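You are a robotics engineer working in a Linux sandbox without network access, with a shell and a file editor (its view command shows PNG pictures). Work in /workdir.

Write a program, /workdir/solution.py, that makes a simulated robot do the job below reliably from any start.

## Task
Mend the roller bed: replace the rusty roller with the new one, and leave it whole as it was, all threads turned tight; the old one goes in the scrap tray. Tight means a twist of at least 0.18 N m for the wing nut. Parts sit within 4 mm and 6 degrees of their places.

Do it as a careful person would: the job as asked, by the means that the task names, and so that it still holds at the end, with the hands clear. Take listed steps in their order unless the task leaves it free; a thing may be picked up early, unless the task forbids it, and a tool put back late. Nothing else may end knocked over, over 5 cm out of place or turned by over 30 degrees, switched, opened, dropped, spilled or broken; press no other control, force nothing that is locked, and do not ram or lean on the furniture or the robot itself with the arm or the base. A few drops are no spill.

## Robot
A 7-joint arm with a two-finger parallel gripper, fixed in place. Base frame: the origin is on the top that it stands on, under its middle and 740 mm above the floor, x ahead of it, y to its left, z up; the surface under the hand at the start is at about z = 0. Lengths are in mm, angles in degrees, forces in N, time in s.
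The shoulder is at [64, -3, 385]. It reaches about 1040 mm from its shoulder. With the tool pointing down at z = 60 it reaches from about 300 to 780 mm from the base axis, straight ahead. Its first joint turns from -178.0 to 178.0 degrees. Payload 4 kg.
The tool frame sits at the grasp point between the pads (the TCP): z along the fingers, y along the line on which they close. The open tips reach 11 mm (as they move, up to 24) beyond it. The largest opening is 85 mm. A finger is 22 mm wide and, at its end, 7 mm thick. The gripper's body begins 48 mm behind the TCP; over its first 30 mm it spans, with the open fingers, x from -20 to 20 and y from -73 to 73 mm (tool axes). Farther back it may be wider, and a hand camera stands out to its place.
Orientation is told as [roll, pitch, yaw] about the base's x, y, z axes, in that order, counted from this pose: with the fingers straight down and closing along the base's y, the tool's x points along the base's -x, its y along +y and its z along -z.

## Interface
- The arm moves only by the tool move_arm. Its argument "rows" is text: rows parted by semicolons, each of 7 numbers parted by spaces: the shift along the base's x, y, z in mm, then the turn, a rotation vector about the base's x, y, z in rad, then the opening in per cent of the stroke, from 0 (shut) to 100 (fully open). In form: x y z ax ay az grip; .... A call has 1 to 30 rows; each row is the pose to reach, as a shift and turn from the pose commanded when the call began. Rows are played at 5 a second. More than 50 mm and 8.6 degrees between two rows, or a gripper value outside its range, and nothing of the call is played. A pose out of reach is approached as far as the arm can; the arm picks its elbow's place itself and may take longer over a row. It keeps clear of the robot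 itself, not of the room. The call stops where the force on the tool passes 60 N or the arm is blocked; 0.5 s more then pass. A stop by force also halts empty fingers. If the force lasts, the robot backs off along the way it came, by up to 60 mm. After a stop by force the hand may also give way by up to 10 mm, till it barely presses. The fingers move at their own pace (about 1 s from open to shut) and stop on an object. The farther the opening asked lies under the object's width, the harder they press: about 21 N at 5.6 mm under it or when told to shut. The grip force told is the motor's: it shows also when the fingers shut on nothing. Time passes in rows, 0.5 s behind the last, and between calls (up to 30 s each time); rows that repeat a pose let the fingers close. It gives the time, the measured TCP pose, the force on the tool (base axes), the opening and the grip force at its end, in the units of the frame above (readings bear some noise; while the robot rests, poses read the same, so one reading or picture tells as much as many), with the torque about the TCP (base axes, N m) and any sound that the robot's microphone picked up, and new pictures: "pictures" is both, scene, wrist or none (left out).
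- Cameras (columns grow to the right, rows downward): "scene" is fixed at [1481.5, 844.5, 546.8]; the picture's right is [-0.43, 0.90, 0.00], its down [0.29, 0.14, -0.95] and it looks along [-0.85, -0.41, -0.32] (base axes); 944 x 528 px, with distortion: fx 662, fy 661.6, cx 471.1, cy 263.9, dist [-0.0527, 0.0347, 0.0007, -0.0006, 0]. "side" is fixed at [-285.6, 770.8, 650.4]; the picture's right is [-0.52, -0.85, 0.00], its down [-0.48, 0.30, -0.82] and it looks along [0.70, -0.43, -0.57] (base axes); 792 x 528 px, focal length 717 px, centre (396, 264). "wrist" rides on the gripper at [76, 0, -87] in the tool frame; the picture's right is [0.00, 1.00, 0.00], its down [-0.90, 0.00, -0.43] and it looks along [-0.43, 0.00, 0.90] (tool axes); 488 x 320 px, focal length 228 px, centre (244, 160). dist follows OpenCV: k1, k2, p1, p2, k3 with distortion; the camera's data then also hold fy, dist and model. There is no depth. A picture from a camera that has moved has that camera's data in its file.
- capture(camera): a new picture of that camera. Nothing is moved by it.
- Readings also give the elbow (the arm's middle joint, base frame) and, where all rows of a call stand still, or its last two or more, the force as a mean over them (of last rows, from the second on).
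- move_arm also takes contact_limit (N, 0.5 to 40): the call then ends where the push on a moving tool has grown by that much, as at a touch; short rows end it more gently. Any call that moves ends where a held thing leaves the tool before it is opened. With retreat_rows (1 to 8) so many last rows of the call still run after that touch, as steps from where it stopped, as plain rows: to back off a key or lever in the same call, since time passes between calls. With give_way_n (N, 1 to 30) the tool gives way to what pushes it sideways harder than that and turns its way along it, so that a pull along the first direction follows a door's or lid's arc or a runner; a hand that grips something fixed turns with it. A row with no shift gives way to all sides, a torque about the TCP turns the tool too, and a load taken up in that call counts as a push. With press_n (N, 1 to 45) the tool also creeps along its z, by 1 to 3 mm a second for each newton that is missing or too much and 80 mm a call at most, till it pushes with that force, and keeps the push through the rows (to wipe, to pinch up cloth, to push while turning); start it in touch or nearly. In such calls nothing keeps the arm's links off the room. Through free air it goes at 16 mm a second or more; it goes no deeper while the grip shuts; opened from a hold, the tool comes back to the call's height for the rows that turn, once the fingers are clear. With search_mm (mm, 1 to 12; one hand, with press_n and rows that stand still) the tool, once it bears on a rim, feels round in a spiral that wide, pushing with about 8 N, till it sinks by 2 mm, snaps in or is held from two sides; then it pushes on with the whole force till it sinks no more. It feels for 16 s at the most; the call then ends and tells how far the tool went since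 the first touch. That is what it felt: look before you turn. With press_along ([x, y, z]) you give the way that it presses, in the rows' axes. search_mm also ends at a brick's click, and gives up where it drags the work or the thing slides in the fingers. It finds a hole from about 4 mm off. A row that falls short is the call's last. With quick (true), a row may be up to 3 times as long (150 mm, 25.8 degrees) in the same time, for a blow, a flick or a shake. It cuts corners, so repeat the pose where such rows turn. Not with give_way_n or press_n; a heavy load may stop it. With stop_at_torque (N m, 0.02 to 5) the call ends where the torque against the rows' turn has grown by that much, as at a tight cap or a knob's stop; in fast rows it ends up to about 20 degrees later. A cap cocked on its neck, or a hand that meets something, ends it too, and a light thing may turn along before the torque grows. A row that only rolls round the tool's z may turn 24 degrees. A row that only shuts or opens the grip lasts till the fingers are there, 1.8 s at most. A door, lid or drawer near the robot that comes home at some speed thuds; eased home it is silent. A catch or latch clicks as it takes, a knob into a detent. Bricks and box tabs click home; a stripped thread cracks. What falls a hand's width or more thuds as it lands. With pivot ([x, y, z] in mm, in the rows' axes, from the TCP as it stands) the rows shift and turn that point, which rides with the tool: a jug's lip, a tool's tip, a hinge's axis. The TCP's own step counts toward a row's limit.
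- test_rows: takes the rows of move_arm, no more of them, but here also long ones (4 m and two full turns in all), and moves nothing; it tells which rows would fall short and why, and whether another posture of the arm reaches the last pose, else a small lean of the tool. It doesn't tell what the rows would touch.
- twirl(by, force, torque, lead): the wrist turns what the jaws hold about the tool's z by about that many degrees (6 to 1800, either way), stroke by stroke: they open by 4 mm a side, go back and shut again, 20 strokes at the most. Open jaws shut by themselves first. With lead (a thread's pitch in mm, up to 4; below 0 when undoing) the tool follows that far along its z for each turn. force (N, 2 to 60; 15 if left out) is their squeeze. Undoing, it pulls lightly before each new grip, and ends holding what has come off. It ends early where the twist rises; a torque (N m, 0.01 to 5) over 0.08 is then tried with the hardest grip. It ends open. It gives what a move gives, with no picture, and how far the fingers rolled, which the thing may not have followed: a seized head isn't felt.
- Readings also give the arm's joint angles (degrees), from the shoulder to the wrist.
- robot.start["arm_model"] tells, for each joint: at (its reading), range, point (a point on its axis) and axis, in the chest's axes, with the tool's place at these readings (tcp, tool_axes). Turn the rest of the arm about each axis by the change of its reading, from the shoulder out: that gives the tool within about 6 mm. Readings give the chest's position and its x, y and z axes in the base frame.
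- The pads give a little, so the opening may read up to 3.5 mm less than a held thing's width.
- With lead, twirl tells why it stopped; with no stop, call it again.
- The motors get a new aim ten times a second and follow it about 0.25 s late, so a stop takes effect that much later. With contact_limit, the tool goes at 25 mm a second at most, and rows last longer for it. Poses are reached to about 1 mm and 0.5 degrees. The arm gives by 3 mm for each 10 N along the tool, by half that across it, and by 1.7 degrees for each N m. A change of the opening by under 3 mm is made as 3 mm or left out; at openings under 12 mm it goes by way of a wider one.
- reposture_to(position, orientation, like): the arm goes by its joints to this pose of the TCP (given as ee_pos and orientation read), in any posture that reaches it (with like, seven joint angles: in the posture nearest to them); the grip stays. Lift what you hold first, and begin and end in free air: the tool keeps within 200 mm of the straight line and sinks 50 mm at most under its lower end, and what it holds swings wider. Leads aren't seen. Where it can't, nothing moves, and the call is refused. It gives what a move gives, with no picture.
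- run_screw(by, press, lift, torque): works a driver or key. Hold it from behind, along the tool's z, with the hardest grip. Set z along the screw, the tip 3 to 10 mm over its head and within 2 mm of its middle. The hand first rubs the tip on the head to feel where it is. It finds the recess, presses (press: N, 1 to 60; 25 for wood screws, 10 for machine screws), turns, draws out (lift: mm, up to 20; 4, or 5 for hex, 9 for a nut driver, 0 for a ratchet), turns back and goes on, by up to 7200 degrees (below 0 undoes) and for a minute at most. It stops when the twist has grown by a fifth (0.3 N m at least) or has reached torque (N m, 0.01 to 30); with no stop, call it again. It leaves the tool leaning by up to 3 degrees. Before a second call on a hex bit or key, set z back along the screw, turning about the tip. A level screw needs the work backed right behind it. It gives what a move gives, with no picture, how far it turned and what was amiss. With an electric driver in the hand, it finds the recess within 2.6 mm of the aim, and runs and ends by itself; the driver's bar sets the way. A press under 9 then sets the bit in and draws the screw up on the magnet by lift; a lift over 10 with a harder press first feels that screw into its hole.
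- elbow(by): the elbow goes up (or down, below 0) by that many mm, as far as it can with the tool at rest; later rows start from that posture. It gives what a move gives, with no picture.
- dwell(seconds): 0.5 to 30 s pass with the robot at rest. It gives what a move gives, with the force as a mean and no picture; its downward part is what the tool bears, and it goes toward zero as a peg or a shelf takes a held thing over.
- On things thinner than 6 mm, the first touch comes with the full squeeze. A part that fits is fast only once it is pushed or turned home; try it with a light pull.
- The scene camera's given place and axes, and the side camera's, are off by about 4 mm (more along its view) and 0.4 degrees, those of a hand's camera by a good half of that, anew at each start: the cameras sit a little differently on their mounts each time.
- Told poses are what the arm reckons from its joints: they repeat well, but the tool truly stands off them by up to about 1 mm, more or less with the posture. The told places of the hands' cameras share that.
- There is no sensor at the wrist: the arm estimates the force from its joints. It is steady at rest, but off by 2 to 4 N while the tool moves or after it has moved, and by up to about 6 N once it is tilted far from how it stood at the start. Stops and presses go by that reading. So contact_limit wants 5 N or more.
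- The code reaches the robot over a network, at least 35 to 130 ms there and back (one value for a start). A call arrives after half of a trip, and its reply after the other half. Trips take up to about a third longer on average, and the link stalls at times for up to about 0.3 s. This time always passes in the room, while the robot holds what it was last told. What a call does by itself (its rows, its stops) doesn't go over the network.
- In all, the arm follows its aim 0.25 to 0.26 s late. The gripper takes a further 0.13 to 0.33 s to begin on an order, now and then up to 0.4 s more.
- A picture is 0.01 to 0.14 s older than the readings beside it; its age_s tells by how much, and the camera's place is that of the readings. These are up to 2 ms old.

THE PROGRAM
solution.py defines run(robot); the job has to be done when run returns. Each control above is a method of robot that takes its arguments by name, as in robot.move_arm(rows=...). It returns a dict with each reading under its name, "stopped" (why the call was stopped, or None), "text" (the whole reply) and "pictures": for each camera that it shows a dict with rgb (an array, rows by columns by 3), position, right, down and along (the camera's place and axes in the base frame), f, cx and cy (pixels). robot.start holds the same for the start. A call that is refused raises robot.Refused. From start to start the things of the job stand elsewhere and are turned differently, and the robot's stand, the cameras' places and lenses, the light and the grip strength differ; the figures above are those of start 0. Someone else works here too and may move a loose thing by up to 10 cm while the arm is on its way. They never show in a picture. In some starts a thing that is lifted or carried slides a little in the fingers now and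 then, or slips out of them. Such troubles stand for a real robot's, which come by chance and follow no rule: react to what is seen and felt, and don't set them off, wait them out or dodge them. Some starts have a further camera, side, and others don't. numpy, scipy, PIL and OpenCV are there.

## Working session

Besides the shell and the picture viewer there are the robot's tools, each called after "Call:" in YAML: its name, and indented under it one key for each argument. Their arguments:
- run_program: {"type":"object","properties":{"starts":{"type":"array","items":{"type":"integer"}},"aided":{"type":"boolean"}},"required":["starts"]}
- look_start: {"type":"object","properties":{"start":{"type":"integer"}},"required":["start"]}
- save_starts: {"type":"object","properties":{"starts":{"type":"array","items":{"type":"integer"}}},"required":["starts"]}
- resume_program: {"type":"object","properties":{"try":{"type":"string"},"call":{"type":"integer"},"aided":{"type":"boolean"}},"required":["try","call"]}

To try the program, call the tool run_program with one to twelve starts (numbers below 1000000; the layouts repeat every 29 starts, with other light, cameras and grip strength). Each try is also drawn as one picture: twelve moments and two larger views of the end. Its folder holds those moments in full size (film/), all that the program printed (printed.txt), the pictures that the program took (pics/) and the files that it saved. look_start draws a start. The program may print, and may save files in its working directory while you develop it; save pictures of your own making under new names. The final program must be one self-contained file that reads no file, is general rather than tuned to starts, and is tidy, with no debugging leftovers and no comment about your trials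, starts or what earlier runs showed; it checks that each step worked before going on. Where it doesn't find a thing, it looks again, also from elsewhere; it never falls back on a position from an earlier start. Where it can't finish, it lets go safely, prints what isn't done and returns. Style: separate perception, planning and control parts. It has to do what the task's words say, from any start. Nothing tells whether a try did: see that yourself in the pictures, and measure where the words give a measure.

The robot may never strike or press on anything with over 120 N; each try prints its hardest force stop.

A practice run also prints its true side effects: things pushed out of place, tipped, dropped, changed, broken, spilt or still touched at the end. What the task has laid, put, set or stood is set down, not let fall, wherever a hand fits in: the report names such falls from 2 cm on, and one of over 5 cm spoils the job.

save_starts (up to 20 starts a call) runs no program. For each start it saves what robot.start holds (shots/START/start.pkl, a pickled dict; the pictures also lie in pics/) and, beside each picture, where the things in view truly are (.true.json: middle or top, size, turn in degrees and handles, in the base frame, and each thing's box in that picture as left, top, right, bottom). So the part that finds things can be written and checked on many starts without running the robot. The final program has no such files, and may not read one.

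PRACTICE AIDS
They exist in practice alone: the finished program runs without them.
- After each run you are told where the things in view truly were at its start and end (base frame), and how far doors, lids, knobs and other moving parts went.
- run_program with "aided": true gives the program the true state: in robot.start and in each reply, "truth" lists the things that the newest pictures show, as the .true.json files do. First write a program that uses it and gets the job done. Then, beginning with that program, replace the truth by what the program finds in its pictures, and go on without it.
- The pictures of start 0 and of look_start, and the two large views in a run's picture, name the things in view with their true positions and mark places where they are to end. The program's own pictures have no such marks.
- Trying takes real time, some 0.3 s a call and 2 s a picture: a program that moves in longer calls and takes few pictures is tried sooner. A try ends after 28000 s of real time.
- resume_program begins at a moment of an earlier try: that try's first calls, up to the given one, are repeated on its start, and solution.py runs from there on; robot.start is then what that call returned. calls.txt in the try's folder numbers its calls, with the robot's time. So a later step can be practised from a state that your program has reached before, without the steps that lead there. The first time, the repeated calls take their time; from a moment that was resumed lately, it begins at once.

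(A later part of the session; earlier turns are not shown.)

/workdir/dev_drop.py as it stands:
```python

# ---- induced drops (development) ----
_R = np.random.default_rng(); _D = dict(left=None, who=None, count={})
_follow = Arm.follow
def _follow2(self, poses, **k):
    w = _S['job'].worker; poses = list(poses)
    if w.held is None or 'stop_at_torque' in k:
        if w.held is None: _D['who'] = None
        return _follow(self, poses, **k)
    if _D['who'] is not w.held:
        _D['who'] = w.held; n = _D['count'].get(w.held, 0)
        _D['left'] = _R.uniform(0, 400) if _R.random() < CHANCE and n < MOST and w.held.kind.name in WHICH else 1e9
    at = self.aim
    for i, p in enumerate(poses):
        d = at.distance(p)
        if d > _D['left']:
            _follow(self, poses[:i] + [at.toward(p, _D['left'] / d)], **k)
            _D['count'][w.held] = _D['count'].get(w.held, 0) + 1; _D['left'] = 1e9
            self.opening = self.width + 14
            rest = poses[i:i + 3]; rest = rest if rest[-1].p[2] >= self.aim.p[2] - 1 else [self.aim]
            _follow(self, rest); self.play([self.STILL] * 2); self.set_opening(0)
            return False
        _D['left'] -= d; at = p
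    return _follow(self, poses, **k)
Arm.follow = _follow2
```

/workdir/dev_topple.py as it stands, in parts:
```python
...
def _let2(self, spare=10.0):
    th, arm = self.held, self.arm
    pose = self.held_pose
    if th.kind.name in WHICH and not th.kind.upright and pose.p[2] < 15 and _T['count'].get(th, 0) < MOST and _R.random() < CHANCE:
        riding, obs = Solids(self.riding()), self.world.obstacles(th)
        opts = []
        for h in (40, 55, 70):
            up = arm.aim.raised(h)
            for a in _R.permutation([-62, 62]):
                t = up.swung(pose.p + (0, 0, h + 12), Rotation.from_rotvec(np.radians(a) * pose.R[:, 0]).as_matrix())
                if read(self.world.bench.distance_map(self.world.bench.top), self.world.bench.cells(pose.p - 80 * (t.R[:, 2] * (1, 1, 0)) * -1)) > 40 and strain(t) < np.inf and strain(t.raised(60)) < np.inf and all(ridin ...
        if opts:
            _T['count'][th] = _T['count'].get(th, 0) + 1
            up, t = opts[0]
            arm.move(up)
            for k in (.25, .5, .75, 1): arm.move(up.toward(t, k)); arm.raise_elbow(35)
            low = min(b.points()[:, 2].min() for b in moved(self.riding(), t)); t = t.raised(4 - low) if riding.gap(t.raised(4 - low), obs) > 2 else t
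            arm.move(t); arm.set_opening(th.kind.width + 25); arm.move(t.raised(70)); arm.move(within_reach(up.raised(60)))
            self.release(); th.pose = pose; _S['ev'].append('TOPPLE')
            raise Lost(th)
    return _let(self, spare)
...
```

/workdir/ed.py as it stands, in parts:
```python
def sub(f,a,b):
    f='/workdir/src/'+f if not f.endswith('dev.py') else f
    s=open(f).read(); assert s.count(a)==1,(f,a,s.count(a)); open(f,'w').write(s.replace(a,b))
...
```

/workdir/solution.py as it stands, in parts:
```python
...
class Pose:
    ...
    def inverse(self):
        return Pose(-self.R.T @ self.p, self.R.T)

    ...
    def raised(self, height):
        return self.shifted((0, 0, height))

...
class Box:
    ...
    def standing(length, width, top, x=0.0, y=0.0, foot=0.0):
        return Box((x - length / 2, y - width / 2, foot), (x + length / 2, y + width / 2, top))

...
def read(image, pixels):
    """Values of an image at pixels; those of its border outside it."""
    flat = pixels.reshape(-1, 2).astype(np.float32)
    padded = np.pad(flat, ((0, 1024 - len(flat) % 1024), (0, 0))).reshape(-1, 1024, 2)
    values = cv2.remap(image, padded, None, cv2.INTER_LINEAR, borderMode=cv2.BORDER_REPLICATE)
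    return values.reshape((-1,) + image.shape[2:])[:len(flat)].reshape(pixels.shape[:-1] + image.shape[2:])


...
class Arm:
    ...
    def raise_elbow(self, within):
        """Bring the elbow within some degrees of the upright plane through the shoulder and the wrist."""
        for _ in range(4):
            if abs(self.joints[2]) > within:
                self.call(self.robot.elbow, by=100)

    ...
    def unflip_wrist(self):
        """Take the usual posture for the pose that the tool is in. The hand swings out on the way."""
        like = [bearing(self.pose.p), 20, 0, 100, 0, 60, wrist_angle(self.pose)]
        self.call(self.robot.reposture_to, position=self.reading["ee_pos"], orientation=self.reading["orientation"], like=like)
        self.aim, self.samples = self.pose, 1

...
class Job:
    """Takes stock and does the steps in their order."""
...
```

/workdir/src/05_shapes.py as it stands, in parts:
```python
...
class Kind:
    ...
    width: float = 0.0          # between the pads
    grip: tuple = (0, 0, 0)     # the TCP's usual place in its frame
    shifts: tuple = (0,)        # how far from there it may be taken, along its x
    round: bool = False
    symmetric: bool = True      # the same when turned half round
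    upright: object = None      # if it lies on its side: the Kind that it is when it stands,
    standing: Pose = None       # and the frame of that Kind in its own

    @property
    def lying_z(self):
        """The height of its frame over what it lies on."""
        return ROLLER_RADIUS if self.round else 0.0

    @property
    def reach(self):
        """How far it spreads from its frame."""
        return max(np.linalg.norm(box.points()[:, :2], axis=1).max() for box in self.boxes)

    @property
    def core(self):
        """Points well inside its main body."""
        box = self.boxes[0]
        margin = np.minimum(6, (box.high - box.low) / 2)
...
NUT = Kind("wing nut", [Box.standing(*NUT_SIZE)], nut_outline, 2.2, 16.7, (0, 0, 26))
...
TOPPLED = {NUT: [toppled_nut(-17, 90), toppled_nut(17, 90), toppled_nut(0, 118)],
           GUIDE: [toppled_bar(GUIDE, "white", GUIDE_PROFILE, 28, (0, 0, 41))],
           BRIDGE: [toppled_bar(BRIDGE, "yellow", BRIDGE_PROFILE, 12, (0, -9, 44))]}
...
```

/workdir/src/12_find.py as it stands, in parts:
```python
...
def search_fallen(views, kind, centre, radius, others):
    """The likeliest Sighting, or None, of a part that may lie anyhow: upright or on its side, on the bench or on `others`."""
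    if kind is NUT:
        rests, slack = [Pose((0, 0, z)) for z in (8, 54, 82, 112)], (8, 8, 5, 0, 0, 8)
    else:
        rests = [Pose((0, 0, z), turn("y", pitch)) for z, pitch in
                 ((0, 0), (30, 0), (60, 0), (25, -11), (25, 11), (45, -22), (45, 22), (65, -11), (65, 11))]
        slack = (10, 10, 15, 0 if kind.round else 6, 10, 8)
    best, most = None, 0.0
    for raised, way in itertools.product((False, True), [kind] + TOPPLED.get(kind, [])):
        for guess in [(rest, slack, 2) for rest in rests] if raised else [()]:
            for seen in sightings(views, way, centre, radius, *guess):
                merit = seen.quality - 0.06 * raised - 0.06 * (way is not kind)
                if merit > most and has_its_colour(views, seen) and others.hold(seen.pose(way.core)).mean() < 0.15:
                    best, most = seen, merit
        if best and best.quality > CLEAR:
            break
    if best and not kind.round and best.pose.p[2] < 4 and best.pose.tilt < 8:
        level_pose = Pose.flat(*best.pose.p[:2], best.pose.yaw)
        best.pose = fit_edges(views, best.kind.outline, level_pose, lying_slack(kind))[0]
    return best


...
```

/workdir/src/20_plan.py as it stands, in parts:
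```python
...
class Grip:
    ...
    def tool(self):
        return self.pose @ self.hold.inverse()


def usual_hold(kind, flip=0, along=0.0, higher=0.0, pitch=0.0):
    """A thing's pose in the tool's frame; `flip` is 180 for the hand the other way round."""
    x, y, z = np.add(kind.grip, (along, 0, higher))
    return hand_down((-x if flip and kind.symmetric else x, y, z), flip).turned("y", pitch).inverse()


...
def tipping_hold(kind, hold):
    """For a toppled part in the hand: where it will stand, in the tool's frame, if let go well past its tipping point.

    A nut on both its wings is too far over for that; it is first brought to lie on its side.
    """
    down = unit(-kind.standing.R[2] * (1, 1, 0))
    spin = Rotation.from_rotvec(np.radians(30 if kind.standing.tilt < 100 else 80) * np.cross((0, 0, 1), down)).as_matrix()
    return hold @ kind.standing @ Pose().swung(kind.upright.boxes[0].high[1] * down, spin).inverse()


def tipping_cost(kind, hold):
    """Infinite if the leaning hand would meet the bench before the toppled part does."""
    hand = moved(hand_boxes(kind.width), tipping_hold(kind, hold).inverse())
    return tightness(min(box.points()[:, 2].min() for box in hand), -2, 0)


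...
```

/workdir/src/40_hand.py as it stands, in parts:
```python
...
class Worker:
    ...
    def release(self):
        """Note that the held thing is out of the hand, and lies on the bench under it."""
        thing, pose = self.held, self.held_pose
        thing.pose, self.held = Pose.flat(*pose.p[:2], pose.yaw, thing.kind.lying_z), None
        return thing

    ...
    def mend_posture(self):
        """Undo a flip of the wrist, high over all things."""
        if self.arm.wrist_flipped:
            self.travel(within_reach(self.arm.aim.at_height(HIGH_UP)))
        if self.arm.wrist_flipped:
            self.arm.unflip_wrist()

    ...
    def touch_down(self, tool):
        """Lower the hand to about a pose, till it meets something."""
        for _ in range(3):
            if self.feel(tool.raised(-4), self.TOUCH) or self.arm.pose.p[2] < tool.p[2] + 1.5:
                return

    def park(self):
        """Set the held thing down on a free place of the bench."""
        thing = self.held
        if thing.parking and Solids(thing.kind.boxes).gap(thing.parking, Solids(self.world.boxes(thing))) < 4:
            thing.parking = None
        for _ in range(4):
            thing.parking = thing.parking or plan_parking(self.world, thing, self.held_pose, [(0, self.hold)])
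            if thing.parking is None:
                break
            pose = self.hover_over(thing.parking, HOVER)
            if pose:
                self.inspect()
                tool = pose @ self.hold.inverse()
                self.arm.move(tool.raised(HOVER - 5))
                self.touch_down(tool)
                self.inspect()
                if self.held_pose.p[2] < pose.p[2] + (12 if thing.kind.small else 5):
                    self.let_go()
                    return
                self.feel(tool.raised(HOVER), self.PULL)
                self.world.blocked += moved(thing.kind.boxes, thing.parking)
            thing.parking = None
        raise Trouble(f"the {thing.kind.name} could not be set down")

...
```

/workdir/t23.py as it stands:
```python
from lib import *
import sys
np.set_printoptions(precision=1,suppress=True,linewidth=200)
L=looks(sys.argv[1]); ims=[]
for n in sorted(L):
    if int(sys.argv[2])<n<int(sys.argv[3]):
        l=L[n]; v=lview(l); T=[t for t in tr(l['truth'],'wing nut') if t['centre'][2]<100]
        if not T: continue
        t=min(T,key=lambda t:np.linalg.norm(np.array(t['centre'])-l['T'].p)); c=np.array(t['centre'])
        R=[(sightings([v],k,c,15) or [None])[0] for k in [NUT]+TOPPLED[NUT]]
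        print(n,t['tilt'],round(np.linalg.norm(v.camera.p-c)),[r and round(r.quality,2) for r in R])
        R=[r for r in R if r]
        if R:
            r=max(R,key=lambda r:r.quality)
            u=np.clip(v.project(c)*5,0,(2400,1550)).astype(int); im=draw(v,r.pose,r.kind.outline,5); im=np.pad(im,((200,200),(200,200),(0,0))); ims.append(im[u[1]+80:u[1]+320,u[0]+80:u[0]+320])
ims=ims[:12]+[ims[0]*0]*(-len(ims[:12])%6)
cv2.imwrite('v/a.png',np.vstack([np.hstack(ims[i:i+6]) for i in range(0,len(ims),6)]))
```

View /workdir/v/a.png

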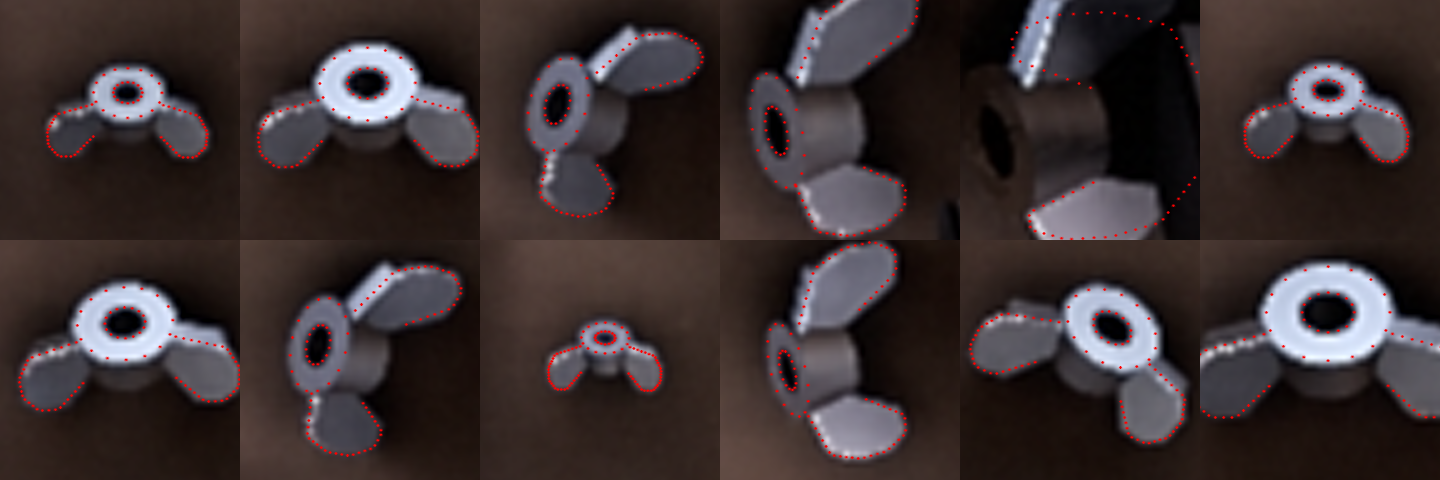

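```bash
cd /workdir && python3 t23.py 026_start0 363 374 | paste - -; python3 t23.py 026_start8 443 461 | paste - -; python3 t23.py 031_start23 230 253 | paste - -; python3 - <<'E'
from ed import *
sub('12_find.py','''    for raised, way in itertools.product((False, True), [kind] + TOPPLED.get(kind, [])):
        for guess in [(rest, slack, 2) for rest in rests] if raised else [()]:
            for seen''','''    for raised, guesses in enumerate([[()], [(rest, slack, 2) for rest in rests]]):
        for way, guess in itertools.product([kind] + TOPPLED.get(kind, []), guesses):
            for seen''')
sub('12_find.py','merit = seen.quality - 0.06 * raised - 0.06 * (way is not kind)','merit = seen.quality - 0.06 * raised - 0.06 * (way is not kind and kind is not NUT)')
sub('20_plan.py','np.radians(30 if kind.standing.tilt < 100 else 80)','np.radians(92 if kind.overturned else 30)')
sub('05_shapes.py','''    @property
    def small(self):''','''    @property
    def overturned(self):
        """Whether it lies farther over than on its side."""
        return self.standing.tilt > 100

    @property
    def small(self):''')
sub('40_hand.py','''        self.touch_down(tool)
        self.release()
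''','''        self.touch_down(tool.raised(5.5 if kind.overturned else 0))
        self.release()
''')
sub('40_hand.py','''        if self.arm.wrist_flipped:
            self.arm.unflip_wrist()
''','''        if self.arm.wrist_flipped:
            self.arm.raise_elbow(35)
            self.arm.unflip_wrist()
''')
E
python3 - <<'E'
from lib import *
for k in TOPPLED[NUT]:
    h=tipping_hold(k,usual_hold(k)); P=h.inverse()@usual_hold(k)@k.standing
    a=np.linspace(0,6.28,40); pts=np.r_[np.c_[8.3*np.cos(a),8.3*np.sin(a),0*a],np.c_[7.5*np.cos(a),7.5*np.sin(a),0*a+10.8]]
    print(round(P.tilt),P(pts)[:,2].min().round(1),h.inverse().p.round(1),round(180-h.inverse().tilt),tipping_cost(k,usual_hold(k)))
E
python3 - <<'E'
s=open('/workdir/dev_topple.py').read()
s=s.replace("_R.permutation([-62, 62])","_R.permutation([-64, 64])").replace("t = t.raised(4 - low)","t = t.raised(1 - low)").replace("t.raised(4 - low), obs) > 2","t.raised(1 - low), obs) > 0")
open('/workdir/dev_topple.py','w').write(s)
E
./topple.sh 1 1 "wing nut"; cat >> solution.py <<'E'
_steps = Job.steps
Job.steps = lambda self: _steps(self)[:2]
E
```

```text
367 0 268 [1.0, 0.49, 0.5, 0.44]	370 0 193 [1.0, 0.46, 0.44, 0.44]
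372 0 193 [1.0, 0.36, 0.34, 0.47]	
447 0 280 [1.0, 0.36, 0.32, 0.48]	450 0 199 [1.0, 0.31, 0.34, 0.47]
452 0 199 [0.88, 0.43, 0.45, 0.43]	457 0 160 [0.92, 0.31, 0.37, 0.29]
460 0 120 [0.48, 0.27, 0.34, 0.29]	
234 0 275 [1.0, 0.4, 0.47, 0.4]	237 0 203 [1.0, 0.33, 0.48, 0.47]
245 0 203 [0.98, 0.34, 0.4, 0.49]	249 0 166 [0.92, 0.32, 0.33, 0.36]
252 0 127 [0.9, 0.49, 0.57, 0.24]	
30 0.1 [ 0.8  2.5 27.8] 60 0.0
30 0.1 [-0.8  2.5 27.8] 60 0.0
92 0.2 [  0.  -19.5  25.9] 26 0.0
```

Call:
run_program:
  starts: [19,24,25]
  aided: true

```text
start 19: the program ran to its end; ended at 358 s after 198 calls; force stops 0; side effects: none; picture: runs/032_start19/film.png
truly, at the start (base frame, mm): roller middle [259.0, 655.0, 47.0], turned -135.0 degrees; roller middle [214.0, 609.0, 47.0], turned -135.0 degrees; new roller middle [370.0, 737.0, 27.0], turned -135.0 degrees; roller middle [123.0, 519.0, 47.0], turned -135.0 degrees; side guide middle [124.0, 654.0, 68.0], turned -135.0 degrees; side guide middle [258.0, 520.0, 68.0], turned -135.0 degrees; gauge bridge middle [191.0, 587.0, 97.0], turned -135.0 degrees; wing nut middle [124.0, 654.0, 123.0], turned -135.0 degrees; wing nut middle [258.0, 520.0, 123.0], turned -135.0 degrees; rusty roller middle [168.0, 564.0, 47.0], turned -135.0 degrees; bed scrap top [28.0, 312.0, 4.0], turned -105.0 degrees; scrap tray middle [28.0, 312.0, 20.0], turned -105.0 degrees
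truly, at the end (base frame, mm): roller middle [259.0, 655.0, 47.0], turned -135.0 degrees; roller middle [214.0, 609.0, 47.0], turned -135.0 degrees; new roller middle [370.0, 737.0, 27.0], turned -135.0 degrees; roller middle [123.0, 519.0, 47.0], turned -135.0 degrees; side guide middle [124.0, 654.0, 68.0], turned -135.0 degrees; side guide middle [258.0, 520.0, 68.0], turned -135.0 degrees; gauge bridge middle [191.0, 587.0, 97.0], turned -135.0 degrees; wing nut middle [31.0, 651.0, 11.0], turned -45.0 degrees; wing nut middle [247.0, 434.0, 11.0], turned -44.0 degrees; rusty roller middle [168.0, 564.0, 47.0], turned -135.0 degrees; bed scrap top [28.0, 312.0, 4.0], turned -105.0 degrees; scrap tray middle [28.0, 312.0, 20.0], turned -105.0 degrees
The roller bed is mended.
back #196 calls 199 t 357.6

start 24: the program ran to its end; ended at 374 s after 192 calls; force stops 0; side effects: none; picture: runs/032_start24/film.png
truly, at the start (base frame, mm): roller middle [454.0, 20.0, 47.0], turned 0.0 degrees; roller middle [518.0, 20.0, 47.0], turned 0.0 degrees; new roller middle [375.0, -11.0, 19.0], turned -11.0 degrees; roller middle [646.0, 20.0, 47.0], turned 0.0 degrees; side guide middle [550.0, -75.0, 68.0], turned 0.0 degrees; side guide middle [550.0, 115.0, 68.0], turned 0.0 degrees; gauge bridge middle [550.0, 20.0, 97.0], turned 0.0 degrees; wing nut middle [550.0, -75.0, 123.0], turned 0.0 degrees; wing nut middle [550.0, 115.0, 123.0], turned 0.0 degrees; rusty roller middle [582.0, 20.0, 47.0], turned 0.0 degrees; bed scrap top [932.0, 17.0, 4.0], turned -7.0 degrees
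truly, at the end (base frame, mm): roller middle [454.0, 20.0, 47.0], turned 0.0 degrees; roller middle [518.0, 20.0, 47.0], turned 0.0 degrees; new roller middle [375.0, -11.0, 19.0], turned -11.0 degrees; roller middle [646.0, 20.0, 47.0], turned 0.0 degrees; side guide middle [550.0, -75.0, 68.0], turned 0.0 degrees; side guide middle [550.0, 115.0, 68.0], turned 0.0 degrees; gauge bridge middle [550.0, 20.0, 97.0], turned 0.0 degrees; wing nut middle [599.0, -138.0, 11.0], turned 88.0 degrees; wing nut middle [614.0, 173.0, 11.0], turned -103.0 degrees; rusty roller middle [582.0, 20.0, 47.0], turned 0.0 degrees; bed scrap top [932.0, 17.0, 4.0], turned -7.0 degrees; leaflet middle [608.0, 304.0, 133.0], turned -3.0 degrees; scrap tray middle [932.0, 17.0, 20.0], turned -7.0 degrees
The roller bed is mended.
back #190 calls 193 t 373.8

start 25: the program ran to its end; ended at 348 s after 195 calls; force stops 0; side effects: none; picture: runs/032_start25/film.png
truly, at the start (base frame, mm): roller middle [596.0, 330.0, 47.0], turned 180.0 degrees; roller middle [532.0, 330.0, 47.0], turned 180.0 degrees; new roller middle [733.0, 310.0, 27.0], turned 180.0 degrees; roller middle [404.0, 330.0, 47.0], turned 180.0 degrees; side guide middle [500.0, 425.0, 68.0], turned -180.0 degrees; side guide middle [500.0, 235.0, 68.0], turned -180.0 degrees; gauge bridge middle [500.0, 330.0, 97.0], turned -180.0 degrees; wing nut middle [500.0, 425.0, 123.0], turned -180.0 degrees; wing nut middle [500.0, 235.0, 123.0], turned -180.0 degrees; rusty roller middle [468.0, 330.0, 47.0], turned 180.0 degrees; bed scrap top [148.0, 305.0, 4.0], turned 149.0 degrees; leaflet middle [404.0, -4.0, 133.0], turned -172.0 degrees
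truly, at the end (base frame, mm): roller middle [596.0, 330.0, 47.0], turned 180.0 degrees; roller middle [532.0, 330.0, 47.0], turned 180.0 degrees; new roller middle [733.0, 310.0, 27.0], turned 180.0 degrees; roller middle [404.0, 330.0, 47.0], turned 180.0 degrees; side guide middle [500.0, 425.0, 68.0], turned -180.0 degrees; side guide middle [500.0, 235.0, 68.0], turned -180.0 degrees; gauge bridge middle [500.0, 330.0, 97.0], turned -180.0 degrees; wing nut middle [548.0, 489.0, 11.0], turned 82.0 degrees; wing nut middle [650.0, 138.0, 11.0], turned -180.0 degrees; rusty roller middle [468.0, 330.0, 47.0], turned 180.0 degrees; bed scrap top [148.0, 305.0, 4.0], turned 149.0 degrees
The roller bed is mended.
back #193 calls 196 t 347.6
```

```bash
cd /workdir; ls; wc -l src/*.py; cat build.sh drop.sh topple.sh
```

```text
base.py
build.sh
dev.py
dev_data.py
dev_drop.py
dev_survey.py
dev_topple.py
drop.sh
e1.py
ed.py
lib.py
logs.py
mont.py
pics
runs
shots
solution.py
src
src_v1
start0
t1.py
t10.py
t11.py
t12.py
t13.py
t14.py
t15.py
t16.py
t17.py
t18.py
t19.py
t2.py
t20.py
t21.py
t22.py
t23.py
t3.py
t4.py
t5.py
t6.py
t7.py
t8.py
t9.py
topple.sh
util.py
v
  190 src/00_head.py
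  271 src/05_shapes.py
  114 src/10_view.py
  104 src/11_fit.py
  201 src/12_find.py
  428 src/20_plan.py
  123 src/30_control.py
  276 src/40_hand.py
  159 src/45_nuts.py
  219 src/50_job.py
 2085 total
#!/bin/bash
cd /workdir; if [ "$1" = dev ]; then cat src/*.py dev.py > solution.py; else cat src/*.py > solution.py; fi
python3 -m pyflakes solution.py 2>/dev/null; python3 -c "import ast;ast.parse(open('solution.py').read())"; wc -l solution.py
#!/bin/bash
# usage: drop.sh chance most which
./build.sh dev >/dev/null; echo "CHANCE, MOST, WHICH = $1, $2, '$3'" >> solution.py; cat dev_drop.py >> solution.py
#!/bin/bash
./build.sh dev >/dev/null; echo "CHANCE, MOST, WHICH = $1, $2, '$3'" >> solution.py; cat dev_topple.py >> solution.py
```

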